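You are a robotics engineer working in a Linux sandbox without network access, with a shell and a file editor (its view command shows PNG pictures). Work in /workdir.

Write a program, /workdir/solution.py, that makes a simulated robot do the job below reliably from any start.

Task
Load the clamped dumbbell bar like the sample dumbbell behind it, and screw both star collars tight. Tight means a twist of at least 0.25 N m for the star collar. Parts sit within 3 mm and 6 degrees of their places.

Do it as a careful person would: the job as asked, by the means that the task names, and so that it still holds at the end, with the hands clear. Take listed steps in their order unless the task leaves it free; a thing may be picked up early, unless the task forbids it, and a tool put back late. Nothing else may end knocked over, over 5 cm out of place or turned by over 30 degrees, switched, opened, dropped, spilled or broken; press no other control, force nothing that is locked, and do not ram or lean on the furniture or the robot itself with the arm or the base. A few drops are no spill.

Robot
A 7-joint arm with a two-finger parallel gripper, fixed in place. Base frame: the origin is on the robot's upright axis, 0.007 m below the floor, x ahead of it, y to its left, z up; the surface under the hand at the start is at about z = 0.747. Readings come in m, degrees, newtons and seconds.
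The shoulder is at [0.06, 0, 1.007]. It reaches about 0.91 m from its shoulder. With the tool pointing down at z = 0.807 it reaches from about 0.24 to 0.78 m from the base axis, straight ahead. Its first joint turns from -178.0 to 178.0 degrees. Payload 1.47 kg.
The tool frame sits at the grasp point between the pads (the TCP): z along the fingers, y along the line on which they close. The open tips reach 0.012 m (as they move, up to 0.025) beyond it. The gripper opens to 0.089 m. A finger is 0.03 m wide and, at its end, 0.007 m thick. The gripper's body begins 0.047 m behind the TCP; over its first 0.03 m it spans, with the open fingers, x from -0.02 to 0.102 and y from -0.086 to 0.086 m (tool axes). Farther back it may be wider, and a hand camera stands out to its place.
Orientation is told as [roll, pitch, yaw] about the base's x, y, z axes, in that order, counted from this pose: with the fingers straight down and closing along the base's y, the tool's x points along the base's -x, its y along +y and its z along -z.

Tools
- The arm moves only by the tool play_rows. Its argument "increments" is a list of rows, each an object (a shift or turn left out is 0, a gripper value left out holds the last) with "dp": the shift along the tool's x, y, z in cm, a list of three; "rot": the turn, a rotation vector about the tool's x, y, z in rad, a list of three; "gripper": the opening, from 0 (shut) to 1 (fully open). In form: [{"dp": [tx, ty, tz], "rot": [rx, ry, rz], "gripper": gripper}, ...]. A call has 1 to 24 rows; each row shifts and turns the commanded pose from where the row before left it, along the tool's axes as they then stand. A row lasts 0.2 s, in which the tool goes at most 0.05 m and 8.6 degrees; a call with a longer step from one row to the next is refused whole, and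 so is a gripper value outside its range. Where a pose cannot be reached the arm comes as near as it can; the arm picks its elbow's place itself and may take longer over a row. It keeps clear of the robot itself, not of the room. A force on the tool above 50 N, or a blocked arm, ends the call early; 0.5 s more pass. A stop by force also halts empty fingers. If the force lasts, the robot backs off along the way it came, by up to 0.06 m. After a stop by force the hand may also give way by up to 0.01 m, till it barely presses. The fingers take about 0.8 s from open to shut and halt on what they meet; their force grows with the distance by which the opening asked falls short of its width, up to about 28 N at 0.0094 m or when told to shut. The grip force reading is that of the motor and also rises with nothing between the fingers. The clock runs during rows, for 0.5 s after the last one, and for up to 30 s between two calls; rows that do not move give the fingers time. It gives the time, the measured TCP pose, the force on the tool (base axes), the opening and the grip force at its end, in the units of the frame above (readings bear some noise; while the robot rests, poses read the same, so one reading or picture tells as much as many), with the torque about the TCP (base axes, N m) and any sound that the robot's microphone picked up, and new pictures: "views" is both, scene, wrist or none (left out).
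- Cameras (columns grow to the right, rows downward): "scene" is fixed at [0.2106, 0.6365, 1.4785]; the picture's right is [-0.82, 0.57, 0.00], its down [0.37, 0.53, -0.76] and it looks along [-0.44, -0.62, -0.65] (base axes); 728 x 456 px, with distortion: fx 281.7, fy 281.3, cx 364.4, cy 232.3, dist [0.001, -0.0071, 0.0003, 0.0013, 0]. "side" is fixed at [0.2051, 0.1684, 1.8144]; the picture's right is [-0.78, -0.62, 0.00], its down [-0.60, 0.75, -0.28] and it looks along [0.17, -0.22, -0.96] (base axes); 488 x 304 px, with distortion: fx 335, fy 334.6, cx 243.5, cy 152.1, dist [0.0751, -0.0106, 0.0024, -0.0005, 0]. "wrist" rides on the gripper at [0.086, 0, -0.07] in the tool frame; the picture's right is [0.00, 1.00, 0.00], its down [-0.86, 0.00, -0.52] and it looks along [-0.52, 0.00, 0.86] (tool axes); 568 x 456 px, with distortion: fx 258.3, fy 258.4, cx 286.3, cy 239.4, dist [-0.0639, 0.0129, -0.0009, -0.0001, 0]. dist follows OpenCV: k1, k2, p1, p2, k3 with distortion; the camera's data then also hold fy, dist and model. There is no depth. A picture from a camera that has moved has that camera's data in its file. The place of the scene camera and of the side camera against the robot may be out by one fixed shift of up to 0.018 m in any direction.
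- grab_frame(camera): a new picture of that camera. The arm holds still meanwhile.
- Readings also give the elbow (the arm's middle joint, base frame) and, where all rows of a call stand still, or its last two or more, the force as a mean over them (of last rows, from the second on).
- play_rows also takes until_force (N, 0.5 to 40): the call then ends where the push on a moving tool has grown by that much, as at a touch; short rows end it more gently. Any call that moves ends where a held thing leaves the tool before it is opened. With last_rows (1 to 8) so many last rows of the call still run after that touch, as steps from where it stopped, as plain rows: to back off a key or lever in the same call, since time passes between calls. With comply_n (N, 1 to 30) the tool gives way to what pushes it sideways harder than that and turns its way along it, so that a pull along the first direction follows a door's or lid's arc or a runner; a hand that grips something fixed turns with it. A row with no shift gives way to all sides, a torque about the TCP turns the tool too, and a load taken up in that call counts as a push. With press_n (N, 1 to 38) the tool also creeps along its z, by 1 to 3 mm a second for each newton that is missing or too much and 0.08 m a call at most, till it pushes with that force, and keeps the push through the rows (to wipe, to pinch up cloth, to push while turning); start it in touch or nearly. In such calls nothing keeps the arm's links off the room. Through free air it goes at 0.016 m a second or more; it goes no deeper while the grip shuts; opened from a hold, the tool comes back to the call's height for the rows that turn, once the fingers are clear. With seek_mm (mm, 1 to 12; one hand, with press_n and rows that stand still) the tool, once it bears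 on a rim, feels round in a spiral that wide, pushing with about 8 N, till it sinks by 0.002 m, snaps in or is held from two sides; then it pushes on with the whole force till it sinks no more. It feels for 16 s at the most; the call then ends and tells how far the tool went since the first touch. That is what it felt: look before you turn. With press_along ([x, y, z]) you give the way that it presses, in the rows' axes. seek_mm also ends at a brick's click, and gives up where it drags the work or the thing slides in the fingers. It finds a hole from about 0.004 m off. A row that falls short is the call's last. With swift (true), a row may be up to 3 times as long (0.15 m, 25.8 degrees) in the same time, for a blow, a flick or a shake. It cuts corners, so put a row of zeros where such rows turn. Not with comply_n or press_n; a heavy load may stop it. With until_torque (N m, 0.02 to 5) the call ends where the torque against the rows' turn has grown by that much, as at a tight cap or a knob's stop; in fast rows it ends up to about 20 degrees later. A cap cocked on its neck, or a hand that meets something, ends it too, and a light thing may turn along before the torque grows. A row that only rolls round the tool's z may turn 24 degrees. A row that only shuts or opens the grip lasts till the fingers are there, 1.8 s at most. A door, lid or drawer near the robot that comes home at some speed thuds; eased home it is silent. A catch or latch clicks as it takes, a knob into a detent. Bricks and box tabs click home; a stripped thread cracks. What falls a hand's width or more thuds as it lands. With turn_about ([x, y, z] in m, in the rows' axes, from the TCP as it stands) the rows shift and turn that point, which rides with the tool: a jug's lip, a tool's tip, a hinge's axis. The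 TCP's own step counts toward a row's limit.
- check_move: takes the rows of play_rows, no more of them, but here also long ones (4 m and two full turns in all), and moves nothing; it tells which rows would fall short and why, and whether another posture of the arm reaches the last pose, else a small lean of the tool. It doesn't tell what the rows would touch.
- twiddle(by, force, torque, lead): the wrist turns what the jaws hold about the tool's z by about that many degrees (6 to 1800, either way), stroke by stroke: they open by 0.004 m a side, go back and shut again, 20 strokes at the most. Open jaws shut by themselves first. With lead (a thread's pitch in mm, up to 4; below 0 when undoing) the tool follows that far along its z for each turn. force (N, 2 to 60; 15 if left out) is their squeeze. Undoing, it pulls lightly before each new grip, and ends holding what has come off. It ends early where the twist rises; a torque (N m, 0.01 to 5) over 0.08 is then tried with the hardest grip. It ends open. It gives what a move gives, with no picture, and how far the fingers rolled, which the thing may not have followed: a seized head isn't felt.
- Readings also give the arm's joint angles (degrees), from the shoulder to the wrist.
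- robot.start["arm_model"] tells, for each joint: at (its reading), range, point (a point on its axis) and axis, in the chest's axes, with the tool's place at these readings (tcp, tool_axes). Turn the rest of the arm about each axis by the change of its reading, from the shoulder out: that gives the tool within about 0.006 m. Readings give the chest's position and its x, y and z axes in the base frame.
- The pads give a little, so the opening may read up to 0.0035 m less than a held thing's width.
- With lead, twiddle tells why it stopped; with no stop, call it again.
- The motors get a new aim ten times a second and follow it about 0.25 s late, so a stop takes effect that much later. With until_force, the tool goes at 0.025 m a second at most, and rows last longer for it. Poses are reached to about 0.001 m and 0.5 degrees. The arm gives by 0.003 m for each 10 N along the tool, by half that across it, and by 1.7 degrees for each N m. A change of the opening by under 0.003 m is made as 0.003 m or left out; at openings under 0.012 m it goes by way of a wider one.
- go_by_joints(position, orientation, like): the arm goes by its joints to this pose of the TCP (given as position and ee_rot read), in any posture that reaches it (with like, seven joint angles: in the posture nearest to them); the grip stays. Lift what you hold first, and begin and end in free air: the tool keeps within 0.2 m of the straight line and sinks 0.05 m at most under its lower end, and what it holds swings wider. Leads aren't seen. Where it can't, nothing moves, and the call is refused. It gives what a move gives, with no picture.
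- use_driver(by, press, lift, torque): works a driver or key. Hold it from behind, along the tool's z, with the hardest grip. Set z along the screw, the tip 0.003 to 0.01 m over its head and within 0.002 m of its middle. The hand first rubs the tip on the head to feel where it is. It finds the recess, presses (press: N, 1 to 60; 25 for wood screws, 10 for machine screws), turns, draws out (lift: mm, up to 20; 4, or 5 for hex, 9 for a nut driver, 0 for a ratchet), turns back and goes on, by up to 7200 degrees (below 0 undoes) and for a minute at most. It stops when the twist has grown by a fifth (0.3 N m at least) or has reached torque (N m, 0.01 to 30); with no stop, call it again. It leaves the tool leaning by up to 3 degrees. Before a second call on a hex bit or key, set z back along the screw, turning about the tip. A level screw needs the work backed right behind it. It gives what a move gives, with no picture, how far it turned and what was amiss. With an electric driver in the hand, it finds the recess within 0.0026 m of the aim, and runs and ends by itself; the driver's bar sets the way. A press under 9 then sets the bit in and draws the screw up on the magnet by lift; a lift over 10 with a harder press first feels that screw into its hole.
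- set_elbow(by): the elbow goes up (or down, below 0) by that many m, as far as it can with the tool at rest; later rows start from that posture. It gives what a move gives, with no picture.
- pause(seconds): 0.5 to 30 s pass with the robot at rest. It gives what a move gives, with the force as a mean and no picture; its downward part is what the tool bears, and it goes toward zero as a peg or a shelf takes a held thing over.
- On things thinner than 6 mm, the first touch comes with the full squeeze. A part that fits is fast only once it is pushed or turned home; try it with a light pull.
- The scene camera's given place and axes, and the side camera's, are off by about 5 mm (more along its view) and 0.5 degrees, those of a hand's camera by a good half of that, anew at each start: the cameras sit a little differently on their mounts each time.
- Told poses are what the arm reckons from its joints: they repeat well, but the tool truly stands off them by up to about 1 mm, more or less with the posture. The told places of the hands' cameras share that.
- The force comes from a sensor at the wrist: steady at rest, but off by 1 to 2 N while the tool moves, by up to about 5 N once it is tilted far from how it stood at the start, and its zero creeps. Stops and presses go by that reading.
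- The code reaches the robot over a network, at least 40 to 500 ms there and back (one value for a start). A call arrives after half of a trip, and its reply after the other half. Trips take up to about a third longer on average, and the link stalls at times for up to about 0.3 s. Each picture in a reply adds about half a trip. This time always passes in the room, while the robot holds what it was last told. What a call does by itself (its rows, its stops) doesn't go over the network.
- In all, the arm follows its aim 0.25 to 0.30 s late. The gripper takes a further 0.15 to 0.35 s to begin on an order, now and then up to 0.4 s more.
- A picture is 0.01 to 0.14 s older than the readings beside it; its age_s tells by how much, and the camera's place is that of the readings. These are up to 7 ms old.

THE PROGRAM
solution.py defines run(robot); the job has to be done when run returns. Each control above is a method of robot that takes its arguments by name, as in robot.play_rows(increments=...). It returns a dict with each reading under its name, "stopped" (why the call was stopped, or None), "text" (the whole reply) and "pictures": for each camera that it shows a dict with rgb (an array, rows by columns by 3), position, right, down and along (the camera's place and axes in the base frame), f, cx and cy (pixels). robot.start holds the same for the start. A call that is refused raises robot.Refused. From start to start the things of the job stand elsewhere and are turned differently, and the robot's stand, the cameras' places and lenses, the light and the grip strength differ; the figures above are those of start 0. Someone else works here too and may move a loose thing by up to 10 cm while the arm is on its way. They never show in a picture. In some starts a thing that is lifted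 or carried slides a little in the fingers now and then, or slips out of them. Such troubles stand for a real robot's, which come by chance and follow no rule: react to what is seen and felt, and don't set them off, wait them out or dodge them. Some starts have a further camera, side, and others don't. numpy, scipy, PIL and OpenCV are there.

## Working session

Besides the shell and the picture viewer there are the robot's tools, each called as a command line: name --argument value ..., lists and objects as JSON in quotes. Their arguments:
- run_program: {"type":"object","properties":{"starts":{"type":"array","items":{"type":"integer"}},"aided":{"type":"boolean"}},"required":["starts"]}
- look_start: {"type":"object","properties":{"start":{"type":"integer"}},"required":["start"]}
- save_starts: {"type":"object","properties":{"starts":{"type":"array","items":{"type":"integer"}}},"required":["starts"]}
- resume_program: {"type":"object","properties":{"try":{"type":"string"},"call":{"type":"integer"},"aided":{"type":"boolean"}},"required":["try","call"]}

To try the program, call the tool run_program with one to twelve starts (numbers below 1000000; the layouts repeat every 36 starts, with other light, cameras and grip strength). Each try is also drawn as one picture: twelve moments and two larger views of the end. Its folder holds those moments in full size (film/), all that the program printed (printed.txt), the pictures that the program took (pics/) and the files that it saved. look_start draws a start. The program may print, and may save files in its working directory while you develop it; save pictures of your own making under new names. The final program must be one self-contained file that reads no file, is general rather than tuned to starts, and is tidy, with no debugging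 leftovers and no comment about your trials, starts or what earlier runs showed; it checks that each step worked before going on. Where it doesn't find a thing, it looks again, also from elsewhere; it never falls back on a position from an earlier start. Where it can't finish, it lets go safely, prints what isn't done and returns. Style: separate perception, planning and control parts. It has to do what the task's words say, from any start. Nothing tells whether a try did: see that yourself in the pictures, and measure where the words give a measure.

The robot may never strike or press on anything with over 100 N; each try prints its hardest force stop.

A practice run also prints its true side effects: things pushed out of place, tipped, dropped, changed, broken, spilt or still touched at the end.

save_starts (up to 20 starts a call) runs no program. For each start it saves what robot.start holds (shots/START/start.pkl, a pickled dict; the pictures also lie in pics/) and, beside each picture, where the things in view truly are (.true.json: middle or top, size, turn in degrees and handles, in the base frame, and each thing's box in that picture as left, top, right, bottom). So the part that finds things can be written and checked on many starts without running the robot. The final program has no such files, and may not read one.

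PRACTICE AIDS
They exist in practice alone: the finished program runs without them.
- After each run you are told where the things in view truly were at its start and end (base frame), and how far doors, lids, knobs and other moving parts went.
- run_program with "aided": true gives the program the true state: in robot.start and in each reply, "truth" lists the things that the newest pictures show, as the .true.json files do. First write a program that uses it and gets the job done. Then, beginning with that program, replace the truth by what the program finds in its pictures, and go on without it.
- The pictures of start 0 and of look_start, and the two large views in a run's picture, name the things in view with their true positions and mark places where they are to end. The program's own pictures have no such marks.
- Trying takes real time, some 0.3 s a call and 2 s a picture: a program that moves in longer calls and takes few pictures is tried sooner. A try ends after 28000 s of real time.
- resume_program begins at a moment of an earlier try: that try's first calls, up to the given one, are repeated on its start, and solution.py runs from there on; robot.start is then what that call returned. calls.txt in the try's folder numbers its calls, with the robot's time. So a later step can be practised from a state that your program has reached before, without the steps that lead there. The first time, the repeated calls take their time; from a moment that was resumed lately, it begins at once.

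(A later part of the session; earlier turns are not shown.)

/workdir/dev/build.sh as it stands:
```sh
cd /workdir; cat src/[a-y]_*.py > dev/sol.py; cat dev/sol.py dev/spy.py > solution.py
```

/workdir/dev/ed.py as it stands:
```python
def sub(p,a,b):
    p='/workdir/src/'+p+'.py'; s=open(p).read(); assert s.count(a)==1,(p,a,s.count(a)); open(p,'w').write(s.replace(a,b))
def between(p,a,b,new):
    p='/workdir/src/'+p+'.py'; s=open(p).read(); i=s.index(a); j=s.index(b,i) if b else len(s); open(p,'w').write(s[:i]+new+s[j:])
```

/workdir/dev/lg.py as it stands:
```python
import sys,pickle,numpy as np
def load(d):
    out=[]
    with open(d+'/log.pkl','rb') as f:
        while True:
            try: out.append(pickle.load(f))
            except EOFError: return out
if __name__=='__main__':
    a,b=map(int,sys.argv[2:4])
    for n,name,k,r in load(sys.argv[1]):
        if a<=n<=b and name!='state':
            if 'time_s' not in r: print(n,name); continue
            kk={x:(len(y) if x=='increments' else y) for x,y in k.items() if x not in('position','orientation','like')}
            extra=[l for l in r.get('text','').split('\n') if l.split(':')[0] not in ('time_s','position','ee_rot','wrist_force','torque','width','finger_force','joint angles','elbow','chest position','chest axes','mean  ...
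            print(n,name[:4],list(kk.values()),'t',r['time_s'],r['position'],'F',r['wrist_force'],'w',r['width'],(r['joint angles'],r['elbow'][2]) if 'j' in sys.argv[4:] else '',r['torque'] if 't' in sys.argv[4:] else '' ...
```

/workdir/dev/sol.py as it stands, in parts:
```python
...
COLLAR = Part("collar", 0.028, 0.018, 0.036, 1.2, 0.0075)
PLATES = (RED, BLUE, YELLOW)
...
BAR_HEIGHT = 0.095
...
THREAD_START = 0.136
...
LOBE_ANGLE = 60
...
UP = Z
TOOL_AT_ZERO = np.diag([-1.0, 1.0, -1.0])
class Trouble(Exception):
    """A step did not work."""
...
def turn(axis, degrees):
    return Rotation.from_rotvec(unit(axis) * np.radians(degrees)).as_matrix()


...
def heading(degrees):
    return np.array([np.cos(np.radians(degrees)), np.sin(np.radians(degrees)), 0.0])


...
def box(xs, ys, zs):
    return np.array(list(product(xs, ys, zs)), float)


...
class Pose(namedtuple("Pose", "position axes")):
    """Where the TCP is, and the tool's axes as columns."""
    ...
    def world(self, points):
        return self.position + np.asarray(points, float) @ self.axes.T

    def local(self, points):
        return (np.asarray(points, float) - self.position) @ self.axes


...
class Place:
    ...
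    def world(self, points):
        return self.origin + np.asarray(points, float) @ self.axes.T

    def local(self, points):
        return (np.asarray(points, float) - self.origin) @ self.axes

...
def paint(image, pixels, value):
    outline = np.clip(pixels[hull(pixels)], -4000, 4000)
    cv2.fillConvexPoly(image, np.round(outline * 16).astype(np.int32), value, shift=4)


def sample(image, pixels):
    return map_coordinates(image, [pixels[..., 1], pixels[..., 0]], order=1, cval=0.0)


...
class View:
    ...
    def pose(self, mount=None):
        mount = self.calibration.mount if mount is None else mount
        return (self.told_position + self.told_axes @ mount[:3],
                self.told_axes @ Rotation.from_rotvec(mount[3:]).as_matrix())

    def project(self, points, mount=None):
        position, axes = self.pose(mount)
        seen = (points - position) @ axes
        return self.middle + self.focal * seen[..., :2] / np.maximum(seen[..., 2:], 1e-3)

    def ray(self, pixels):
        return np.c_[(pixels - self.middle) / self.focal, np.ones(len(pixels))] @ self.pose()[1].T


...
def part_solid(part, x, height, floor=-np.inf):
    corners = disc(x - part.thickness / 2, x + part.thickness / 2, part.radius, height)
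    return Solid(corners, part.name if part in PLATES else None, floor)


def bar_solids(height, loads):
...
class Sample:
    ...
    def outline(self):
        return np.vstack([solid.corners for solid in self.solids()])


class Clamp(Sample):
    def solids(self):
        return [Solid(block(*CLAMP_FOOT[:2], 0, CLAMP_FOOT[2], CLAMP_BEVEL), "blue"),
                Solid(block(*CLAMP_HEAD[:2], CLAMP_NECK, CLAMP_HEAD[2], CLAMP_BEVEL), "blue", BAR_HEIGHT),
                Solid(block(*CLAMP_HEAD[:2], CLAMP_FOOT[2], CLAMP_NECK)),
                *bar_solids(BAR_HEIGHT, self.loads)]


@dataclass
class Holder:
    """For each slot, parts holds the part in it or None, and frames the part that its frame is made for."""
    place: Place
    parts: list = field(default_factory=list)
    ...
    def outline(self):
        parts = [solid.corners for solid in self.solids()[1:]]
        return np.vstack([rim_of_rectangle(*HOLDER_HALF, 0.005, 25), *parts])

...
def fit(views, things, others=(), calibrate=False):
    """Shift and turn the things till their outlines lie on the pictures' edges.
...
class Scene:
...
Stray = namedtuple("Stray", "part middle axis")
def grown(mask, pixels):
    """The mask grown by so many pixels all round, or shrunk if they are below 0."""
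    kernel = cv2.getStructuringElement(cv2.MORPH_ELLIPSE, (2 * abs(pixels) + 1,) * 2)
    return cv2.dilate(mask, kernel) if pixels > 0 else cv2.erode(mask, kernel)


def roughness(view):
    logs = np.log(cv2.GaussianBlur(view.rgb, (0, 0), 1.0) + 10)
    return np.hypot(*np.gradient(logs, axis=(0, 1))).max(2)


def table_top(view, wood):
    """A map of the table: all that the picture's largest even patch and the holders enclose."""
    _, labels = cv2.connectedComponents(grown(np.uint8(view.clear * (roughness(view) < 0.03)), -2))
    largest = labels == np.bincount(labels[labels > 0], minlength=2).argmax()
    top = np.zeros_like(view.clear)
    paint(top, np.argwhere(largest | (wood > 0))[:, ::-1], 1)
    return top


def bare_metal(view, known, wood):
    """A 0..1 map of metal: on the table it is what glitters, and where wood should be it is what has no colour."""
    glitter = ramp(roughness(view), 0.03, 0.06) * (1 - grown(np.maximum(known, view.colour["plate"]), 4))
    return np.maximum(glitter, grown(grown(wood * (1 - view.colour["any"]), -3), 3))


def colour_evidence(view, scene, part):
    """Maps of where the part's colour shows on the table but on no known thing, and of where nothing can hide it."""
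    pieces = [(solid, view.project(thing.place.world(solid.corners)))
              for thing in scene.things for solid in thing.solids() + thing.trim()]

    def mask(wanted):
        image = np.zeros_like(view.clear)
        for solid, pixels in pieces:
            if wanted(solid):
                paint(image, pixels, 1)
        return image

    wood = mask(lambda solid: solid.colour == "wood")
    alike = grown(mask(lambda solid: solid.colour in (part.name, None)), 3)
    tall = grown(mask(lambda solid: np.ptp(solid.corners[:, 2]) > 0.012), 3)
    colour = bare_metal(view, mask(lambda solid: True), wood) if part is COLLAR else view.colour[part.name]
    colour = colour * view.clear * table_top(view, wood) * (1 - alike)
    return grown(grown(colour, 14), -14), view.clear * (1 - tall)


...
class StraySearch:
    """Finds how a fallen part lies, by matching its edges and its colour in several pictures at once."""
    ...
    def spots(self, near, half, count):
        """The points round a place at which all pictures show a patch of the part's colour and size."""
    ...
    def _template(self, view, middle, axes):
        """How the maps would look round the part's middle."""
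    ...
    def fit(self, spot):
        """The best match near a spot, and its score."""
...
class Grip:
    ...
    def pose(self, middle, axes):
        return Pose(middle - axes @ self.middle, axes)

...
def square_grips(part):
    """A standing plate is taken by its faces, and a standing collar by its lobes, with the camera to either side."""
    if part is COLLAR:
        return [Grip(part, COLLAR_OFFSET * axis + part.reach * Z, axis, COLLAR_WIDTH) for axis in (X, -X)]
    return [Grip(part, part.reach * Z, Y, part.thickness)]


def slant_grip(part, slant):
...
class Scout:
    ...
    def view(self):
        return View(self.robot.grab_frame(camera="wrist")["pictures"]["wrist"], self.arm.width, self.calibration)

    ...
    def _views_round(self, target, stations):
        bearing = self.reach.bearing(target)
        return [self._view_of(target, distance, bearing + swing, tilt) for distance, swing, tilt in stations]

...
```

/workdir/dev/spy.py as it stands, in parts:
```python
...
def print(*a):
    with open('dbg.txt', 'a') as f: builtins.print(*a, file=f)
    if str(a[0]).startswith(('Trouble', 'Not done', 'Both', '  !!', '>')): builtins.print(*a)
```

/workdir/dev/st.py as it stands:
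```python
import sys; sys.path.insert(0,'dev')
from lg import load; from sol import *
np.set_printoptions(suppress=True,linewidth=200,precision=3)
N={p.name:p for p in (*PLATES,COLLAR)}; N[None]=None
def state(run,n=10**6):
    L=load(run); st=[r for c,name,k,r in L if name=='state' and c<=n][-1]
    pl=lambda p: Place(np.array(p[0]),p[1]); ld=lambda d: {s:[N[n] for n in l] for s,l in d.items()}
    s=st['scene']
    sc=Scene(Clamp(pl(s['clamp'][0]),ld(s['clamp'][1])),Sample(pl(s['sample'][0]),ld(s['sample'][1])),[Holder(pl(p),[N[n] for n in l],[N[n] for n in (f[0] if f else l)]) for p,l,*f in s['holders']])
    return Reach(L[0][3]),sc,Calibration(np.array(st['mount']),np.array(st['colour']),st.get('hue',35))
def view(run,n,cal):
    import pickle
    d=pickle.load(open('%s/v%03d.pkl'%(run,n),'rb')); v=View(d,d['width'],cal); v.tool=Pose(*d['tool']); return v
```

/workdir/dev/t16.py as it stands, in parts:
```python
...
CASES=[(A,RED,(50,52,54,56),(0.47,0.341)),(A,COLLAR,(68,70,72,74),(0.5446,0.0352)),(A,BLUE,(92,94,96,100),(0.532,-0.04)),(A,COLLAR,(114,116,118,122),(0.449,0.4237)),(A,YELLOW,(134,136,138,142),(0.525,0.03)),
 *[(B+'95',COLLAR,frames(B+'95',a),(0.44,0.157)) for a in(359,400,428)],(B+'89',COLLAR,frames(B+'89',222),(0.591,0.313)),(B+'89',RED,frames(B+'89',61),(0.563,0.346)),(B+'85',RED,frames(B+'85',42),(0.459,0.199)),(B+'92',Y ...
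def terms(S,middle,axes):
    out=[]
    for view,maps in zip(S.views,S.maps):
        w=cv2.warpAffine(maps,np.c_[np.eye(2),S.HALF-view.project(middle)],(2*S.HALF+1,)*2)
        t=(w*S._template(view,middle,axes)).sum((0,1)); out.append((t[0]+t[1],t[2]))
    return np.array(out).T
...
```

View /workdir/tmp/o.png

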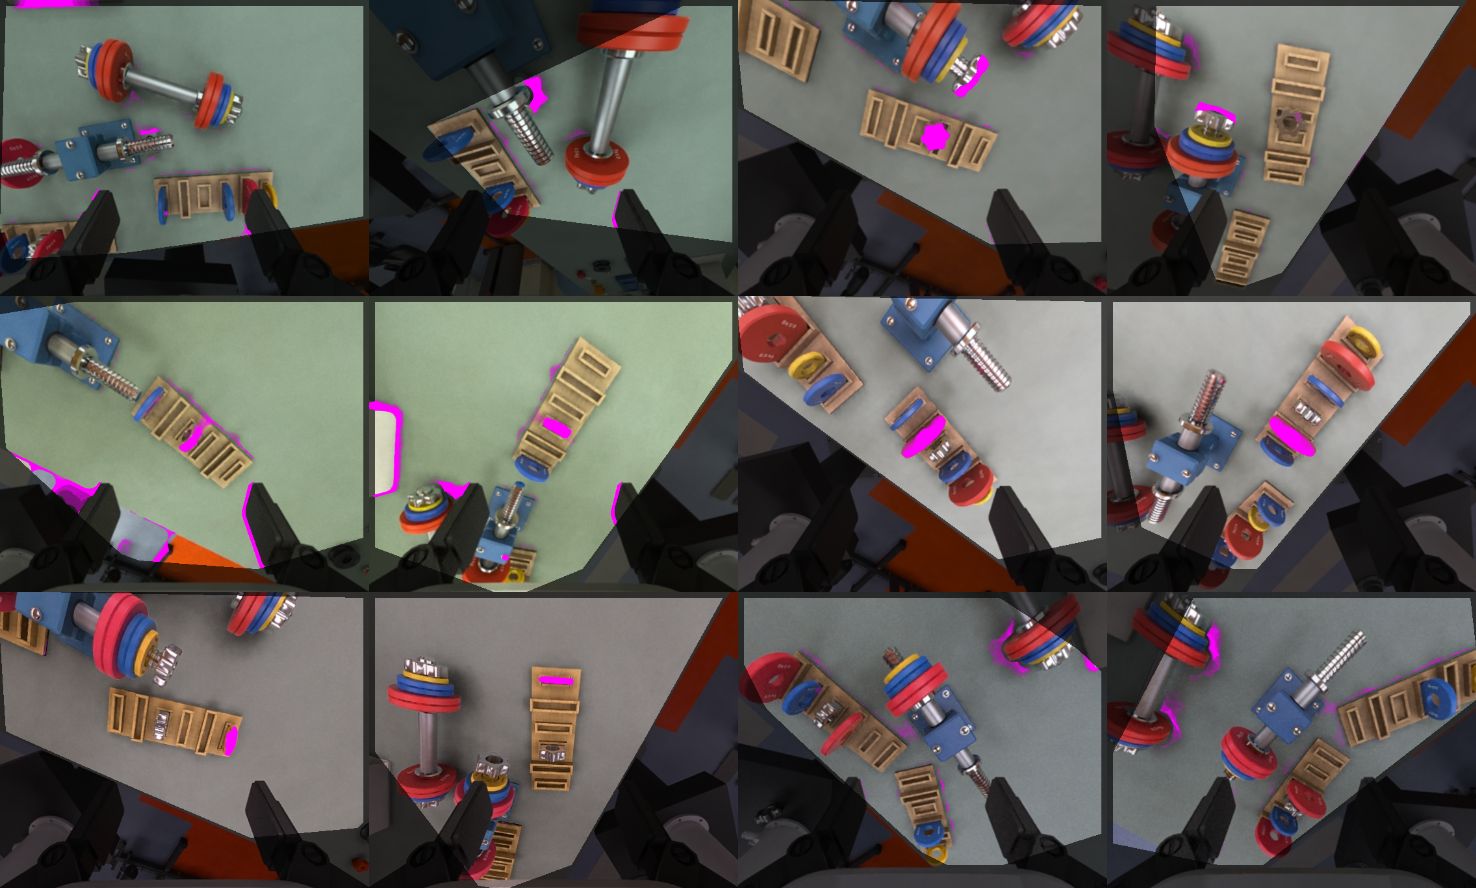

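```bash
cd /workdir && cat > tmp/e.py <<'E'
from ed import *
between('d_stray','def table_top','def bare_metal','''def table_top(view, scene):
    """A map of the table: all that the picture's largest even patch and the ground under the things enclose."""
    _, labels = cv2.connectedComponents(grown(np.uint8(view.clear * (roughness(view) < 0.03)), -2))
    even = np.argwhere(labels == np.bincount(labels[labels > 0], minlength=1).argmax())[:, ::-1]
    ground = [view.project(thing.place.world(thing.outline() * (1, 1, 0))) for thing in scene.things]
    top = np.zeros_like(view.clear)
    paint(top, np.vstack([even, *ground]), 1)
    return top


''')
sub('d_stray','''    wood = mask(lambda solid: solid.colour == "wood")
    alike =''','''    if part is COLLAR:
        colour = bare_metal(view, mask(lambda solid: True), mask(lambda solid: solid.colour == "wood"))
    else:
        colour = view.colour[part.name]
    alike =''')
sub('d_stray','''    colour = bare_metal(view, mask(lambda solid: True), wood) if part is COLLAR else view.colour[part.name]
''','')
sub('d_stray','table_top(view, wood)','table_top(view, scene)')
sub('c_fit','''                *bar_solids(BAR_HEIGHT, self.loads)]
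''','''                *bar_solids(BAR_HEIGHT, self.loads)]

    def trim(self):
        """A collar stands at the start of its thread till it is tightened."""
        return [part_solid(COLLAR, side * (THREAD_START + COLLAR.thickness / 2), BAR_HEIGHT)
                for side, load in self.loads.items() if COLLAR in load]
''')
E
dev/py tmp/e.py; sh dev/build.sh; cat > dev/t17.py <<'E'
from t16 import *
for i in eval(sys.argv[1]):
    R,part0,ns,p=CASES[i]
    reach,sc,cal=state('runs/019_start80',47) if R==A else state(R,ns[0]); cal.wood_hue={'80':24,'92':46,'95':39}.get(R[-2:],30)
    vs=[view(R,n,cal) for n in ns]; p=vs[-2].pose()[0]; d=vs[-2].ray(np.array([[286,203.]]))[0]; p=p+d*(sc.clamp.place.origin[2]-p[2])/d[2]
    for part in (*PLATES,COLLAR):
        if R==A and part is not part0: continue
        S=StraySearch(vs[:2],sc,part); o=[]
        for spot in S.spots(p,0.22,2 if part is part0 else 1):
            S.all=[]; s,st=S.fit(spot); _,m,ax=max(S.all,key=lambda r:r[0]); T=terms(S,m,ax)
            o.append('%.2f(%.2f+%.2f) %s'%(s,T[0].mean(),T[1].mean(),(1000*st.middle).round()))
            if s>0.2:
                S5=StraySearch(vs,sc,part); s,st=S5.fit(st.middle); _,m,ax=max(S5.all,key=lambda r:r[0]); T=terms(S5,m,ax)
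                o.append('-> %.2f(%.2f+%.2f) |'%(s,T[0].mean(),T[1].mean()))
        print(i,part.name,'*' if part is part0 else ' ',*o,flush=True)
E
(OMP_NUM_THREADS=1 dev/py dev/t17.py '(0,2,4,5,8,11)' > tmp/a.txt 2>&1 &  OMP_NUM_THREADS=1 dev/py dev/t17.py '(1,3,9,10,12)' > tmp/b.txt 2>&1; wait); cat tmp/a.txt tmp/b.txt
```

```text
0 red * 0.87(0.46+0.41) [470. 341. 781.] -> 0.81(0.44+0.37) | 0.38(0.12+0.11) [485. 319. 756.] -> 0.79(0.43+0.36) |
2 blue * 1.62(0.76+0.85) [ 548. -103.  738.] -> 1.78(0.79+0.99) | 1.28(0.58+0.71) [ 548. -100.  752.] -> 1.77(0.78+0.99) |
4 yellow * 0.39(0.31+0.08) [529.  27. 766.] -> 0.67(0.40+0.26) | 0.40(0.32+0.08) [529.  27. 767.] -> 0.66(0.40+0.26) |
5 red   -0.08(0.13+-0.21) [185. -38. 771.]
5 blue   -0.06(0.13+-0.20) [184. -39. 769.]
5 yellow   -0.08(0.13+-0.20) [184. -41. 768.]
5 collar * 0.54(0.47+0.07) [461. 148. 771.] -> 0.66(0.52+0.14) | 0.67(0.76+-0.10) [649. 261. 800.] -> 0.44(0.52+-0.08) |
8 red   0.07(0.16+-0.25) [581.  39. 805.]
8 blue   -0.07(0.08+-0.46) [471.  37. 839.]
8 yellow   0.30(0.34+-0.04) [638. 247. 765.] -> 0.30(0.31+-0.02) |
8 collar * 0.39(0.29+0.10) [595. 311. 775.] -> 0.38(0.27+0.12) | 0.32(0.29+0.03) [331. 245. 792.] -> 0.17(0.09+0.07) |
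11 red   0.01(0.11+-0.10) [ 306. -142.  792.]
11 blue   0.01(0.10+-0.10) [ 304. -142.  791.]
11 yellow * 0.69(0.40+0.29) [563. 123. 780.] -> 0.77(0.42+0.34) | 0.69(0.39+0.30) [563. 122. 777.] -> 0.77(0.43+0.34) |
11 collar   0.47(0.55+-0.08) [659. 310. 784.] -> 0.42(0.48+-0.06) |
1 collar * 0.25(0.23+0.03) [524. 104. 742.] -> 0.38(0.26+0.12) | 0.19(0.08+0.11) [735. 257. 792.]
3 collar * 1.09(0.79+0.29) [458. 397. 742.] -> 0.93(0.64+0.29) | 1.08(0.79+0.29) [458. 397. 742.] -> 0.93(0.64+0.29) |
9 red * 0.63(0.34+0.29) [563. 346. 792.] -> 0.76(0.42+0.34) | 0.49(0.27+0.21) [560. 352. 775.] -> 0.76(0.42+0.34) |
9 blue   0.00(0.17+-0.17) [333. 123. 771.]
9 yellow   0.06(0.11+-0.05) [392. 556. 761.]
9 collar   0.35(0.39+-0.04) [533. 585. 832.] -> 0.17(0.20+-0.02) |
10 red * 0.57(0.32+0.25) [456. 198. 805.] -> 0.69(0.39+0.31) | 0.44(0.24+0.19) [461. 193. 792.] -> 0.70(0.39+0.31) |
10 blue   -0.06(0.14+-0.20) [187. -41. 772.]
10 yellow   -0.08(0.14+-0.21) [193. -31. 766.]
10 collar   0.26(0.22+0.03) [587. 411. 821.] -> 0.18(0.20+-0.02) |
12 red   0.00(0.00+0.00) [  2. -53. 770.]
12 blue   0.00(0.00+-0.00) [  1. -37. 759.]
12 yellow   0.48(0.45+0.03) [382. 253. 782.] -> 0.36(0.35+-0.03) |
12 collar * 0.38(0.43+-0.05) [385. 235. 765.] -> 0.34(0.41+-0.07) | 0.27(0.33+-0.06) [360. 315. 825.] -> 0.15(0.26+-0.10) |
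```

```bash
cd /workdir && cat > tmp/e.py <<'E'
from ed import *
between('d_stray','    def spots(','    def _template','''    def spots(self, near, half, count):
        """The points round a place at which the pictures show a patch of the part's colour and size."""
        steps = np.arange(-half, half, 0.004)
        points = box(near[0] + steps, near[1] + steps, self.table_z + np.arange(0.01, 0.07, 0.01))
        votes = 0
        for view, colour in zip(self.views, self.colours):
            size = view.focal[0] * self.part.radius / np.linalg.norm(near - view.pose()[0])
            patches = cv2.GaussianBlur(colour, (0, 0), 0.6 * size) - cv2.GaussianBlur(colour, (0, 0), 1.5 * size)
            votes += np.sqrt(sample(patches, view.project(points)).clip(0)) / len(self.views)
        spots = []
        while len(spots) < count and votes.max() > 0.1:
            print("  spot %.2f" % votes.max(), np.round(1000 * points[votes.argmax()]))  #dbg
            spots.append(points[votes.argmax()])
            votes[np.hypot(*(points - spots[-1]).T[:2]) < 0.05] = 0
        return spots

''')
between('d_stray','    def _match(',None,'''    def _windows(self, middle, half):
        """Each view, with the square of its maps round a point."""
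        return [(view, cv2.warpAffine(maps, np.c_[np.eye(2), half - view.project(middle)], (2 * half + 1,) * 2))
                for view, maps in zip(self.views, self.maps)]

    def _match(self, middle, reach, attitudes):
        """For each attitude, the best score and middle within reach of this middle, and its axes; the best first."""
        steps = np.linspace(-reach, reach, 31)
        points = middle + box(steps, steps, steps).reshape(31, -1, 3)
        windows = [(view, window, np.float32(view.project(points) - view.project(middle) + self.PLAY))
                   for view, window in self._windows(middle, self.HALF + self.PLAY)]
        matches = []
        for axes in attitudes:
            scores = sum(cv2.remap(cv2.matchTemplate(window, self._template(view, middle, axes), cv2.TM_CCORR),
                                   pixels, None, cv2.INTER_LINEAR) for view, window, pixels in windows)
            depth = self.part.radius * np.hypot(*axes[:2, 0]) + self.part.thickness / 2 * abs(axes[2, 0])
            scores[points[..., 2] < self.table_z + depth - 0.005] = -np.inf
            matches.append((scores.max(), points.reshape(-1, 3)[scores.argmax()], axes))
        return sorted(matches, key=lambda match: -match[0])

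    def fit(self, spot):
        """The part as it lies near a spot; None unless both its edges and its colour are seen there."""
        ranks = np.arange(150)
        rolls = range(0, LOBE_ANGLE, 15) if self.part is COLLAR else [0]
        attitudes = [turn(Z, 137.5 * rank) @ turn(Y, np.degrees(np.arcsin(rank / ranks[-1]))) @ turn(X, roll)
                     for rank in ranks for roll in rolls]
        matches = []
        for score, middle, axes in self._match(spot, 0.024, attitudes)[:3]:
            for step in (8, 5, 3, 1.5):
                nudges = Rotation.from_rotvec(box(*[(0, -step, step)] * 3), degrees=True).as_matrix()
                score, middle, axes = self._match(middle, 0.001 * step, axes @ nudges)[0]
            matches.append((score, middle, axes))
        _, middle, axes = max(matches, key=lambda match: match[0])
        *edges, colour = np.mean([np.sum(window * self._template(view, middle, axes), axis=(0, 1))
                                  for view, window in self._windows(middle, self.HALF)], axis=0)
        print("  stray", self.part.name, "%.2f %.2f" % (sum(edges), colour), np.round(1000 * middle, 1), np.round(axes[:, 0], 2))  #dbg
        if sum(edges) < 0.18 or colour < 0.05:
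            return None
        if abs(axes[2, 0]) > 0.98 and middle[2] < self.table_z + self.part.thickness / 2 + 0.003:
            return Stray(self.part, np.r_[middle[:2], self.table_z + self.part.thickness / 2], UP)
        return Stray(self.part, middle, axes[:, 0])
''')
between('q_scout','    def find_stray','    def held_middle','''    def _look_closely(self, scene, part, spot, wide_views):
        with suppress(Trouble):
            search = StraySearch(wide_views + self._views_round(spot, self.CLOSE_VIEWS), scene, part)
            for closer in search.spots(spot, 0.05, 1):
                return search.fit(closer)
        return None

    def find_stray(self, scene, part, near):
        """Search for a fallen part where it was last, and then all round the clamp."""
        middle = scene.clamp.place.origin
        for region in [np.r_[near[:2], middle[2]], *(middle + 0.2 * heading(yaw) for yaw in range(0, 360, 72))]:
            with suppress(Trouble):
                views = self._views_round(region, self.WIDE_VIEWS)
                for spot in StraySearch(views, scene, part).spots(region, 0.22, 3):
                    stray = self._look_closely(scene, part, spot, views)
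                    if stray:
                        return stray
        raise Trouble(f"the fallen {part.name} part is not to be seen")

''')
E
dev/py tmp/e.py; sh dev/build.sh; cat > dev/t17.py <<'E'
from t16 import *
out=[]; sol.print=lambda *a: out.extend(a)
for i in eval(sys.argv[1]):
    R,part0,ns,p=CASES[i]
    reach,sc,cal=state('runs/019_start80',47) if R==A else state(R,ns[0]); cal.wood_hue={'80':24,'92':46,'95':39}.get(R[-2:],30)
    vs=[view(R,n,cal) for n in ns]; p=vs[-2].pose()[0]; d=vs[-2].ray(np.array([[286,203.]]))[0]; p=p+d*(sc.clamp.place.origin[2]-p[2])/d[2]
    for part in (*PLATES,COLLAR):
        if R==A and part is not part0: continue
        out.clear(); spots=StraySearch(vs[:2],sc,part).spots(p,0.22,3)
        if part is part0:
            S=StraySearch(vs,sc,part)
            for s in S.spots(min(spots,key=lambda s:np.linalg.norm(s-p)),0.05,1): S.fit(s)
        print(i,part.name,'*' if part is part0 else ' ',*out,flush=True)
E
(OMP_NUM_THREADS=1 dev/py dev/t17.py '(0,2,4,5,8,11)' > tmp/a.txt 2>&1 &  OMP_NUM_THREADS=1 dev/py dev/t17.py '(1,3,9,10,12)' > tmp/b.txt 2>&1; wait); cat tmp/a.txt tmp/b.txt
```

```text
0 red *   spot 0.57 [471. 341. 783.]   spot 0.41 [515. 317. 743.]   spot 0.41 [447. 297. 743.]   spot 0.57 [477. 343. 783.]   stray red 0.44 0.37 [470.  341.2 780.6] [ 0.22 -0.97 -0.  ]
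2 blue *   spot 0.71 [ 546. -103.  743.]   spot 0.42 [562. -55. 793.]   spot 0.29 [ 522. -147.  743.]   spot 0.74 [ 548. -105.  743.]   stray blue 0.79 0.99 [ 546.7 -104.3  736.8] [-0.06 -0.01 -1.  ]
4 yellow *   spot 0.34 [543.  30. 753.]   spot 0.22 [495.  14. 753.]   spot 0.44 [533.  28. 763.]   stray yellow 0.40 0.26 [527.4  25.6 761.8] [ 0.24 -0.97  0.03]
5 red  
5 blue  
5 yellow  
5 collar *   spot 0.43 [461. 140. 750.]   spot 0.24 [641. 232. 760.]   spot 0.57 [459. 146. 770.]   stray collar 0.53 0.14 [462.  148.5 768.9] [ 0.05 -0.11 -0.99]
8 red     spot 0.26 [548.  79. 798.]   spot 0.14 [600.  79. 798.]   spot 0.12 [496.  79. 798.]
8 blue  
8 yellow     spot 0.12 [644. 251. 778.]
8 collar *   spot 0.56 [600. 307. 788.]   spot 0.39 [368. 247. 798.]   spot 0.22 [692. 283. 758.]   spot 0.53 [598. 309. 788.]   stray collar 0.26 0.12 [595.5 309.4 772.8] [ 0.62 -0.76 -0.21]
11 red  
11 blue  
11 yellow *   spot 0.52 [566. 124. 784.]   spot 0.13 [566.  72. 754.]   spot 0.53 [564. 122. 784.]   stray yellow 0.43 0.34 [563.  122.3 780.1] [-0.84  0.54  0.01]
11 collar     spot 0.32 [650. 276. 754.]   spot 0.24 [446. 260. 754.]   spot 0.22 [554. 192. 754.]
1 collar *   spot 0.47 [540. 110. 743.]   spot 0.31 [740. 246. 783.]   spot 0.18 [736. 194. 793.]   spot 0.54 [534. 104. 743.]   stray collar 0.26 0.12 [522.3 104.3 738.8] [-0.05 -0.01 -1.  ]
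3 collar *   spot 0.75 [455. 399. 743.]   spot 0.39 [623. 207. 743.]   spot 0.35 [431. 443. 793.]   spot 0.75 [457. 397. 743.]   stray collar 0.64 0.29 [457.4 397.  739.5] [-0.07 -0.05 -1.  ]
9 red *   spot 0.55 [564. 347. 798.]   spot 0.39 [520. 323. 748.]   spot 0.27 [608. 371. 798.]   spot 0.56 [562. 349. 798.]   stray red 0.42 0.34 [562.8 346.7 791.8] [-0.64  0.77  0.  ]
9 blue  
9 yellow  
9 collar     spot 0.25 [528. 547. 798.]   spot 0.19 [708. 547. 798.]   spot 0.17 [360. 259. 768.]
10 red *   spot 0.53 [457. 198. 809.]   spot 0.37 [413. 174. 759.]   spot 0.27 [501. 222. 809.]   spot 0.54 [455. 200. 809.]   stray red 0.39 0.31 [456.3 197.2 805.1] [-0.48  0.88 -0.01]
10 blue  
10 yellow  
10 collar     spot 0.31 [585. 398. 809.]   spot 0.30 [493. 122. 789.]   spot 0.21 [429. 226. 799.]
12 red  
12 blue  
12 yellow     spot 0.34 [378. 233. 753.]   spot 0.21 [362. 281. 803.]   spot 0.19 [410. 185. 753.]
12 collar *   spot 0.24 [418. 273. 753.]   spot 0.19 [386. 341. 803.]   spot 0.18 [302. 381. 763.]
```

```bash
cd /workdir && sed -i 's/votes.max() > 0.1:/votes.max() > 0.2:/' src/d_stray.py && sed -i 's/spots(region, 0.22, 3)/spots(region, 0.22, 2)/' src/q_scout.py; for s in 92 93 95; do echo == $s; grep -B7 -A1 "pull" runs/022_start$s/dbg.txt | grep -v "^--" | grep -E "reached|pull|==" | cut -c1-110; done; cat > tmp/x.py <<'E'
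from st import *
import glob
for R in sorted(glob.glob('runs/022*')+glob.glob('runs/019*')):
    for n,name,k,r in load(R):
        if r.get('stopped') and ('50' in r['stopped'] or 'force on' in r['stopped']): print(R,n,r['stopped'][:150])
E
dev/py tmp/x.py | head -20
```

```text
== 92
  reached 127.9 of 128.0 [ 0.  0. 44.] [-0.9  0.7 -3.1]
== t=366 call 171 putting on a collar part (-1,)
  reached 136.6 of 131.0 [8.  0.  7.5] [ 2.   0.2 -3.5]
  reached 138.8 of 131.0 [8.  0.5 6.3] [-0.4 -2.9 -5.2]
  pull True 1.2
== 93
  reached 128.1 of 128.0 [ 0.   0.  41.9] [-0.4  0.4 -1.4]
== t=437 call 181 putting on a collar part (1,)
  reached 135.0 of 131.0 [8.  0.  7.5] [0.2 0.9 0.3]
  reached 135.0 of 131.0 [8.  0.  8.2] [0.3 1.1 0.4]
  pull True -1.0
== t=873 call 352 putting on a collar part (-1,)
  reached 137.5 of 131.0 [8.  0.  7.5] [ 0.6 -1.3 -2.6]
  reached 136.1 of 131.0 [8.  0.5 5.3] [-0.5 -2.8 -3.4]
  reached 136.1 of 131.0 [8.  0.4 5.1] [-0.4 -2.4 -3.1]
  pull True -1.3
== 95
== t=363 call 166 putting on a collar part (-1,)
  reached 137.3 of 131.0 [8.  0.  7.5] [-0.3 -1.7 -1.2]
  reached 135.8 of 131.0 [8.  1.1 6. ] [-0.3 -1.7  0. ]
  reached 135.7 of 131.0 [8.  0.6 5.6] [-0.3 -1.9  0.5]
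  pull True -1.2
runs/019_start72 62 stopped in row 13: the force on the tool changed by as much as was asked; the commanded pose now lies on the row's line, as far along as the tool got
runs/019_start72 88 stopped in row 13: the force on the tool changed by as much as was asked; the commanded pose now lies on the row's line, as far along as the tool got
runs/019_start72 113 stopped in row 13: the force on the tool changed by as much as was asked; the commanded pose now lies on the row's line, as far along as the tool got
runs/019_start72 139 stopped in row 13: the force on the tool changed by as much as was asked; the commanded pose now lies on the row's line, as far along as the tool got
runs/019_start72 165 stopped in row 13: the force on the tool changed by as much as was asked; the commanded pose now lies on the row's line, as far along as the tool got
runs/019_start72 187 stopped in row 7: the force on the tool changed by as much as was asked; the commanded pose now lies on the row's line, as far along as the tool got
runs/019_start72 190 stopped in row 7: the force on the tool changed by as much as was asked; the commanded pose now lies on the row's line, as far along as the tool got
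runs/019_start72 216 stopped in row 13: the force on the tool changed by as much as was asked; the commanded pose now lies on the row's line, as far along as the tool got
runs/019_start72 241 stopped in row 12: the force on the tool changed by as much as was asked; the commanded pose now lies on the row's line, as far along as the tool got
runs/019_start72 266 stopped in row 13: the force on the tool changed by as much as was asked; the commanded pose now lies on the row's line, as far along as the tool got
runs/019_start72 289 stopped in row 13: the force on the tool changed by as much as was asked; the commanded pose now lies on the row's line, as far along as the tool got
runs/019_start72 314 stopped in row 13: the force on the tool changed by as much as was asked; the commanded pose now lies on the row's line, as far along as the tool got
runs/019_start72 334 stopped in row 7: the force on the tool changed by as much as was asked; the commanded pose now lies on the row's line, as far along as the tool got
runs/019_start72 337 stopped in row 7: the force on the tool changed by as much as was asked; the commanded pose now lies on the row's line, as far along as the tool got
runs/019_start72 345 stopped in row 5: the force on the tool changed by as much as was asked; the commanded pose now lies on the row's line, as far along as the tool got
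runs/019_start72 499 stopped in row 11: the force on the tool changed by as much as was asked; the commanded pose now lies on the row's line, as far along as the tool got
runs/019_start72 506 stopped in row 6: the force on the tool changed by as much as was asked; the commanded pose now lies on the row's line, as far along as the tool got
runs/019_start72 580 stopped in row 12: the force on the tool changed by as much as was asked; the commanded pose now lies on the row's line, as far along as the tool got
runs/019_start73 57 stopped in row 13: the force on the tool changed by as much as was asked; the commanded pose now lies on the row's line, as far along as the tool got
runs/019_start73 85 stopped in row 13: the force on the tool changed by as much as was asked; the commanded pose now lies on the row's line, as far along as the tool gotTraceback (most recent call last):
  File "/workdir/tmp/x.py", line 5, in <module>
    if r.get('stopped') and ('50' in r['stopped'] or 'force on' in r['stopped']): print(R,n,r['stopped'][:150])
                                                                                  ~~~~~^^^^^^^^^^^^^^^^^^^^^^^^
BrokenPipeError: [Errno 32] Broken pipe
```

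```bash
cd /workdir && cat > dev/hard.py <<'E'
from st import *
import glob
for R in sorted(sum((glob.glob('runs/%s*'%a) for a in sys.argv[1:]),[])):
    for n,name,k,r in load(R):
        s=r.get('stopped')
        if s and 'as much as was asked' not in s: print(R,n,s[:110],r['position'],r['wrist_force'])
E
dev/py dev/hard.py 022 | cut -c1-220
```

```text
runs/022_start83 182 stopped in row 14: the held thing left the tool; the commanded pose is now the measured one [0.3392, 0.4035, 0.9368] [0.3, -0.5, 0.0]
runs/022_start85 41 stopped in row 7: the held thing left the tool; the commanded pose is now the measured one [0.4577, 0.1986, 0.9066] [-0.1, 0.1, -0.2]
runs/022_start85 489 stopped in row 4: the torque grew by the amount asked; the commanded pose is now the measured one [0.5768, 0.2528, 0.8503] [1.4, 2.1, 0.1]
runs/022_start85 578 stopped in row 8: the torque grew by the amount asked; the commanded pose is now the measured one [0.4266, 0.4818, 0.8515] [1.2, 0.0, -0.4]
runs/022_start86 430 stopped in row 24: the torque grew by the amount asked; the commanded pose is now the measured one [0.41, 0.5092, 0.8392] [-0.6, -1.3, 0.8]
runs/022_start86 532 stopped in row 16: the torque grew by the amount asked; the commanded pose is now the measured one [0.5721, 0.292, 0.8376] [0.9, 0.7, -0.6]
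runs/022_start87 433 stopped in row 8: the torque grew by the amount asked; the commanded pose is now the measured one [0.5624, -0.0574, 0.8396] [-2.7, -0.6, -1.1]
runs/022_start87 513 stopped in row 8: the torque grew by the amount asked; the commanded pose is now the measured one [0.5355, 0.2127, 0.8398] [-1.2, -1.8, 0.2]
runs/022_start88 437 stopped in row 6: the torque grew by the amount asked; the commanded pose is now the measured one [0.5788, 0.2744, 0.8418] [-2.6, -1.6, -0.8]
runs/022_start88 517 stopped in row 4: the torque grew by the amount asked; the commanded pose is now the measured one [0.4294, 0.5039, 0.8403] [1.7, 2.6, -0.3]
runs/022_start89 60 stopped in row 7: the held thing left the tool; the commanded pose is now the measured one [0.5638, 0.3458, 0.901] [0.5, 0.6, -0.6]
runs/022_start89 221 stopped in row 9: the held thing left the tool; the commanded pose is now the measured one [0.5865, 0.3178, 0.9008] [0.2, 0.1, -0.4]
runs/022_start89 301 stopped in row 13: the held thing left the tool; the commanded pose is now the measured one [0.6035, 0.2921, 0.7784] [0.2, 0.3, 0.4]
runs/022_start89 606 stopped in row 20: the torque grew by the amount asked; the commanded pose is now the measured one [0.5278, 0.4019, 0.8391] [-2.2, -2.8, 0.1]
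runs/022_start89 705 stopped in row 8: the torque grew by the amount asked; the commanded pose is now the measured one [0.3235, 0.58, 0.8393] [0.2, -0.9, 2.0]
runs/022_start90 448 stopped in row 3: the torque grew by the amount asked; the commanded pose is now the measured one [0.5214, 0.2878, 0.8425] [-1.2, -1.7, -0.2]
runs/022_start90 487 stopped in row 2: the torque grew by the amount asked; the commanded pose is now the measured one [0.5209, 0.2878, 0.8425] [-1.9, -2.7, -0.1]
runs/022_start90 523 stopped in row 2: the torque grew by the amount asked; the commanded pose is now the measured one [0.5208, 0.2887, 0.8421] [-1.2, -1.3, 0.1]
runs/022_start90 561 stopped in row 3: the torque grew by the amount asked; the commanded pose is now the measured one [0.5215, 0.2876, 0.8421] [-1.0, -2.6, 0.3]
runs/022_start91 436 stopped in row 7: the torque grew by the amount asked; the commanded pose is now the measured one [0.348, 0.5233, 0.8424] [-1.3, -0.4, 0.0]
runs/022_start91 521 stopped in row 8: the torque grew by the amount asked; the commanded pose is now the measured one [0.4955, 0.2951, 0.8408] [-0.9, -0.5, -0.1]
runs/022_start92 191 stopped in row 2: the force on the tool passed its limit at 50 N (the readings are from after the stop); the c [0.5066, 0.2643, 0.8442] [2.4, 1.7, -5.2]
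runs/022_start93 369 stopped in row 12: the force on the tool passed its limit at 50 N (the readings are from after the stop); the  [0.5312, 0.4492, 0.8413] [0.2, 1.4, -2.6]
runs/022_start93 476 stopped in row 8: the torque grew by the amount asked; the commanded pose is now the measured one [0.5164, 0.4602, 0.8427] [-1.2, -1.9, 0.4]
runs/022_start93 588 stopped in row 8: the torque grew by the amount asked; the commanded pose is now the measured one [0.2946, 0.6172, 0.8435] [-0.2, -2.7, 0.0]
runs/022_start94 388 stopped in row 4: the torque grew by the amount asked; the commanded pose is now the measured one [0.2153, 0.6482, 0.8336] [-1.1, -0.1, 0.1]
runs/022_start94 429 stopped in row 2: the torque grew by the amount asked; the commanded pose is now the measured one [0.2164, 0.6491, 0.8323] [-0.2, 1.4, -0.1]
runs/022_start94 472 stopped in row 2: the torque grew by the amount asked; the commanded pose is now the measured one [0.217, 0.6485, 0.8322] [-0.2, 2.4, -0.2]
runs/022_start94 513 stopped in row 2: the torque grew by the amount asked; the commanded pose is now the measured one [0.2164, 0.6491, 0.8325] [0.4, 2.7, 0.0]
runs/022_start95 185 stopped in row 13: the force on the tool passed its limit at 50 N (the readings are from after the stop); the  [0.5314, 0.2216, 0.8406] [1.5, 0.8, -1.2]
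runs/022_start95 357 stopped in row 11: the held thing left the tool; the commanded pose is now the measured one [0.4392, 0.1573, 0.9346] [-0.1, 0.3, -0.4]
```

```bash
cd /workdir && ls runs/022_start92 | grep -v pkl; grep -il "hardest" runs/022_start9*/* 2>/dev/null | head; dev/py dev/lg.py runs/022_start92 188 196 t| cut -c1-260;  dev/py dev/lg.py runs/022_start93 367 374 t| cut -c1-260; dev/py dev/lg.py runs/022_start95 183 190 t| cut -c1-260; cat > tmp/x.py <<'E'
from st import *
for R,c in (('runs/022_start92',191),('runs/022_start93',369)):
    print([r['text'][:400] for n,name,k,r in load(R) if n==c and name!='state'])
E
dev/py tmp/x.py
```

```text
calls.txt
dbg.txt
film
film.png
pics
printed.txt
solution.py
runs/022_start92/log.pkl
runs/022_start93/log.pkl
runs/022_start95/log.pkl
188 play [13] t 406.2 [0.5144, 0.2558, 0.8461] F [0.7, -0.4, -1.8] w 0.05  [0.05, 0.08, 0.03] 
189 play [2] t 407.2 [0.5122, 0.2584, 0.8455] F [0.2, -0.5, -1.8] w 0.05  [0.08, 0.01, 0.01] 
190 play [16, 4.2] t 410.3 [0.5051, 0.2658, 0.8446] F [-1.5, 1.3, -3.5] w 0.05  [0.03, 0.02, -0.03] ["stopped in row 12: the force on the tool changed by as much as was asked; the commanded pose now lies on the row's line, as far along as the tool got"]
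191 play [6, 4.2] t 411.3 [0.5066, 0.2643, 0.8442] F [2.4, 1.7, -5.2] w 0.05  [0.06, 0.02, -0.01] ['stops so far: 1, the hardest at 50 N', 'stopped in row 2: the force on the tool passed its limit at 50 N (the readings are from after the stop); the commanded p
192 play [15, np.float64(0.5427082006211913)] t 414.9 [0.5095, 0.2714, 0.8431] F [4.8, 4.8, -5.6] w 0.05  [0.09, 0.02, -0.13] ['stops so far: 1, the hardest at 50 N']
193 play [1] t 415.8 [0.5095, 0.2714, 0.8431] F [4.7, 5.0, -5.4] w 0.05  [0.09, -0.04, -0.09] ['stops so far: 1, the hardest at 50 N']
194 play [14, 8] t 418.1 [0.5096, 0.2713, 0.8431] F [3.7, 3.4, -4.8] w 0.05  [0.14, 0.04, -0.12] ['stops so far: 1, the hardest at 50 N', "stopped in row 9: the force on the tool changed by as much as was asked; the commanded pose now lies on the row's line, a
195 play [2] t 419.2 [0.5095, 0.2714, 0.8431] F [8.3, 7.8, -8.9] w 0.05  [0.21, 0.0, -0.32] ['stops so far: 1, the hardest at 50 N']
196 play [11] t 423.3 [0.5052, 0.2657, 0.8464] F [0.8, -0.3, -0.5] w 0.0643  [0.05, 0.13, 0.0] ['stops so far: 1, the hardest at 50 N']
367 play [11] t 913.9 [0.5409, 0.4413, 0.8431] F [-0.6, -0.9, -1.1] w 0.05  [0.1, -0.07, 0.02] 
368 play [2] t 915.2 [0.5382, 0.4432, 0.8436] F [-0.2, -0.9, -1.1] w 0.05  [0.09, -0.01, 0.03] 
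369 play [16, 4.2] t 918.3 [0.5312, 0.4492, 0.8413] F [0.2, 1.4, -2.6] w 0.0496  [0.04, -0.09, -0.03] ['stops so far: 1, the hardest at 50 N', 'stopped in row 12: the force on the tool passed its limit at 50 N (the readings are from after the stop); the comman
370 play [7, 4.2] t 920.1 [0.5302, 0.4501, 0.8412] F [2.0, 2.0, -3.4] w 0.05  [0.04, -0.04, -0.1] ['stops so far: 1, the hardest at 50 N', "stopped in row 5: the force on the tool changed by as much as was asked; the commanded pose now lies on the row's line, 
371 play [6, 4.2] t 922.4 [0.5302, 0.4501, 0.8411] F [1.7, 1.8, -3.1] w 0.05  [-0.1, -0.26, -0.01] ['stops so far: 1, the hardest at 50 N', "stopped in row 6: the force on the tool changed by as much as was asked; the commanded pose now lies on the row's line,
372 play [10, np.float64(0.5088984213590041)] t 925.3 [0.5322, 0.4535, 0.8418] F [7.4, 4.8, -6.4] w 0.05  [0.21, -0.05, 0.04] ['stops so far: 1, the hardest at 50 N']
373 play [1] t 926.5 [0.5322, 0.4535, 0.8418] F [6.8, 4.0, -5.4] w 0.05  [0.27, -0.06, 0.07] ['stops so far: 1, the hardest at 50 N']
374 play [14, 8] t 929.6 [0.5322, 0.4536, 0.8418] F [0.8, 1.0, -2.2] w 0.05  [0.14, -0.04, 0.04] ['stops so far: 1, the hardest at 50 N', "stopped in row 11: the force on the tool changed by as much as was asked; the commanded pose now lies on the row's line, 
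183 play [14] t 407.4 [0.5394, 0.2113, 0.8422] F [1.2, 0.8, -1.1] w 0.0502  [-0.12, 0.18, 0.01] 
184 play [2] t 408.5 [0.5374, 0.2142, 0.8421] F [1.4, 0.6, -1.0] w 0.0502  [-0.09, 0.21, 0.03] 
185 play [16, 4.2] t 411.5 [0.5314, 0.2216, 0.8406] F [1.5, 0.8, -1.2] w 0.0502  [-0.13, 0.21, 0.02] ['stops so far: 1, the hardest at 50 N', 'stopped in row 13: the force on the tool passed its limit at 50 N (the readings are from after the stop); the command
186 play [7, 4.2] t 413.5 [0.5309, 0.2232, 0.8404] F [1.5, 0.8, 0.0] w 0.0502  [-0.16, 0.11, 0.03] ['stops so far: 1, the hardest at 50 N', "stopped in row 7: the force on the tool changed by as much as was asked; the commanded pose now lies on the row's line,
187 play [5, 4.2] t 415.2 [0.5309, 0.2233, 0.8404] F [1.7, 0.9, 0.5] w 0.0502  [-0.12, 0.15, 0.01] ['stops so far: 1, the hardest at 50 N', "stopped in row 5: the force on the tool changed by as much as was asked; the commanded pose now lies on the row's line,
188 play [15, np.float64(0.8773958672675518)] t 418.9 [0.5356, 0.2279, 0.8393] F [7.5, 1.3, -4.3] w 0.0502  [0.22, -0.11, 0.06] ['stops so far: 1, the hardest at 50 N']
189 play [1] t 419.7 [0.5356, 0.2279, 0.8393] F [7.2, 1.0, -3.9] w 0.0502  [0.25, -0.15, 0.04] ['stops so far: 1, the hardest at 50 N']
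190 play [14, 8] t 422.3 [0.5356, 0.2279, 0.8393] F [2.0, 0.8, -2.9] w 0.0502  [0.2, -0.2, 0.04] ['stops so far: 1, the hardest at 50 N', "stopped in row 10: the force on the tool changed by as much as was asked; the commanded pose now lies on the row's line, 
["time_s: 411.3\nposition: [0.5066, 0.2643, 0.8442]\nee_rot: [19.5, -0.1, -47.7]\nwrist_force: [2.4, 1.7, -5.2]\ntorque: [0.06, 0.02, -0.01]\nwidth: 0.05\nfinger_force: 27.3\njoint angles: [22.5, 10.4, 7.9, 134.0, 8.8, 16.8, -110.3]\nelbow: [0.153, 0.0458, 1.2859]\njoints allow a turn about the tool's z of: [320.0, -120.0]\nchest position: [0.0, 0.0001, 1.007]\nchest axes: [[1.0, 0.0, -0.0001], [0.0, 1.0, -0.0"]
["time_s: 918.3\nposition: [0.5312, 0.4492, 0.8413]\nee_rot: [27.9, -0.4, -34.7]\nwrist_force: [0.2, 1.4, -2.6]\ntorque: [0.04, -0.09, -0.03]\nwidth: 0.0496\nfinger_force: 27.4\njoint angles: [41.0, 29.4, 2.9, 109.8, 16.1, 13.9, -116.8]\nelbow: [0.201, 0.1269, 1.2359]\njoints allow a turn about the tool's z of: [320.0, -110.0]\nchest position: [0.0001, 0.0001, 1.0069]\nchest axes: [[1.0, 0.0, -0.0001], [0.0, 1"]
```

```bash
cd /workdir && cat > tmp/x.py <<'E'
from st import *
import glob,re
for R in sorted(glob.glob('runs/022*')):
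    L=[x for x in load(R) if x[1]=='play_rows']
    D=open(R+'/dbg.txt').read()
    for m in re.finditer(r'call (\d+) putting on a collar[^=]*?took w=([\d.]+)([^=]*?)pull',D):
        c=int(m[1]); reach,sc,cal=state(R,c)
        g=[(n,r) for n,_,k,r in L if n>c and k['increments']==[{'gripper':0.0}]][0]; b=[r for n,_,k,r in L if n==g[0]-1][0]
        P=lambda r:Pose(np.array(r['position']),Rotation.from_euler('xyz',r['ee_rot'],degrees=True).as_matrix()@TOOL_AT_ZERO)
        T=[t for n,name,k,r in load(R) if n<=g[0] and 'truth' in r for t in r['truth'] if 'collar' in t['name']]
        t=min(T,key=lambda t:np.linalg.norm(t['centre']-P(b).position))
        print(R[-2:],c,m[2],'lean %.0f'%np.degrees(np.arccos(-P(b).axes[2,2])),'true mid',(1000*P(b).local(t['centre'])).round(1),(1000*P(g[1]).local(t['centre'])).round(1),'tableerr %.1f'%(1000*(sc.clamp.place.origin[2]+0.036-t['centre'][2])),re.findall(r'\[[^\]]*\]',m[3])[-2])
E
dev/py tmp/x.py
```

```text
85 190 50.2 lean 0 true mid [6.7 0.1 8.2] [6.6 0.  8.2] tableerr 1.1 [8.  0.5 7.1]
85 393 50.2 lean 0 true mid [7.3 0.  6.8] [7.3 0.  6.8] tableerr 1.1 [ 8.  -0.   6.2]
86 161 49.9 lean 0 true mid [ 8.4 -0.3  8.2] [ 8.4 -0.2  8.4] tableerr 1.4 [8.  0.9 7.1]
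86 323 49.9 lean 0 true mid [6.8 0.9 9.1] [6.8 0.6 9. ] tableerr 1.4 [8.  0.7 7.7]
87 169 50.1 lean 0 true mid [ 8.9 -0.2  6.5] [ 8.9 -0.2  6.3] tableerr 0.2 [8.  0.2 6.4]
87 334 50.1 lean 0 true mid [8.6 0.2 6.3] [8.5 0.2 6.4] tableerr 0.2 [8.  0.3 6.7]
88 161 50.0 lean 0 true mid [ 7.8  1.  10. ] [ 7.8  0.9 10.1] tableerr 1.5 [8.  0.5 8.5]
88 344 50.0 lean 0 true mid [8.6 0.6 8.5] [8.6 0.6 8.5] tableerr 1.5 [8.  0.5 6.6]
89 223 52.0 lean 0 true mid [ 4.1 -0.5  6.8] [ 4.2 -0.5  6.9] tableerr 0.7 [8.  0.  7.5]
89 488 49.9 lean 0 true mid [ 7.8 -0.4  8.3] [ 7.8 -0.2  8.1] tableerr 1.7 [8.  1.5 6.6]
90 206 50.1 lean 0 true mid [ 8.9 -0.6  6.9] [ 9.2 -0.3  6.9] tableerr 0.9 [8.  0.5 5.8]
90 352 50.1 lean 0 true mid [ 7.2 -0.8  7.9] [ 7.6 -0.5  6.6] tableerr 0.9 [8.  0.9 6.7]
91 169 50.0 lean 0 true mid [ 7.9 -0.9  7.3] [ 7.9 -0.8  7.4] tableerr 0.6 [8. 1. 7.]
91 332 50.0 lean 0 true mid [-8.7 -0.5  6.9] [-8.7 -0.5  6.9] tableerr 0.6 [-8.   0.1  6.8]
92 171 50.0 lean 0 true mid [ 7.4 -0.2  6.8] [ 7.4 -0.2  6.9] tableerr 0.8 [8.  0.5 6.3]
93 181 50.0 lean 0 true mid [ 6.9  0.9 10.2] [ 6.8  0.7 10.1] tableerr 0.8 [8.  0.  8.2]
93 352 50.0 lean 0 true mid [ 7.5 -0.   7.1] [ 7.5 -0.   7.1] tableerr 0.8 [8.  0.4 5.1]
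94 154 49.9 lean 0 true mid [ 7.7 -0.   7.7] [7.8 0.1 7.7] tableerr 0.2 [8.  0.9 7.7]
94 278 49.9 lean 0 true mid [-8.  -0.2  7. ] [-8.  -0.2  7. ] tableerr 0.2 [-8.   0.   6.6]
95 166 50.2 lean 0 true mid [ 8.  -0.3  6.4] [ 8.  -0.3  6.4] tableerr 0.4 [8.  0.6 5.6]
```

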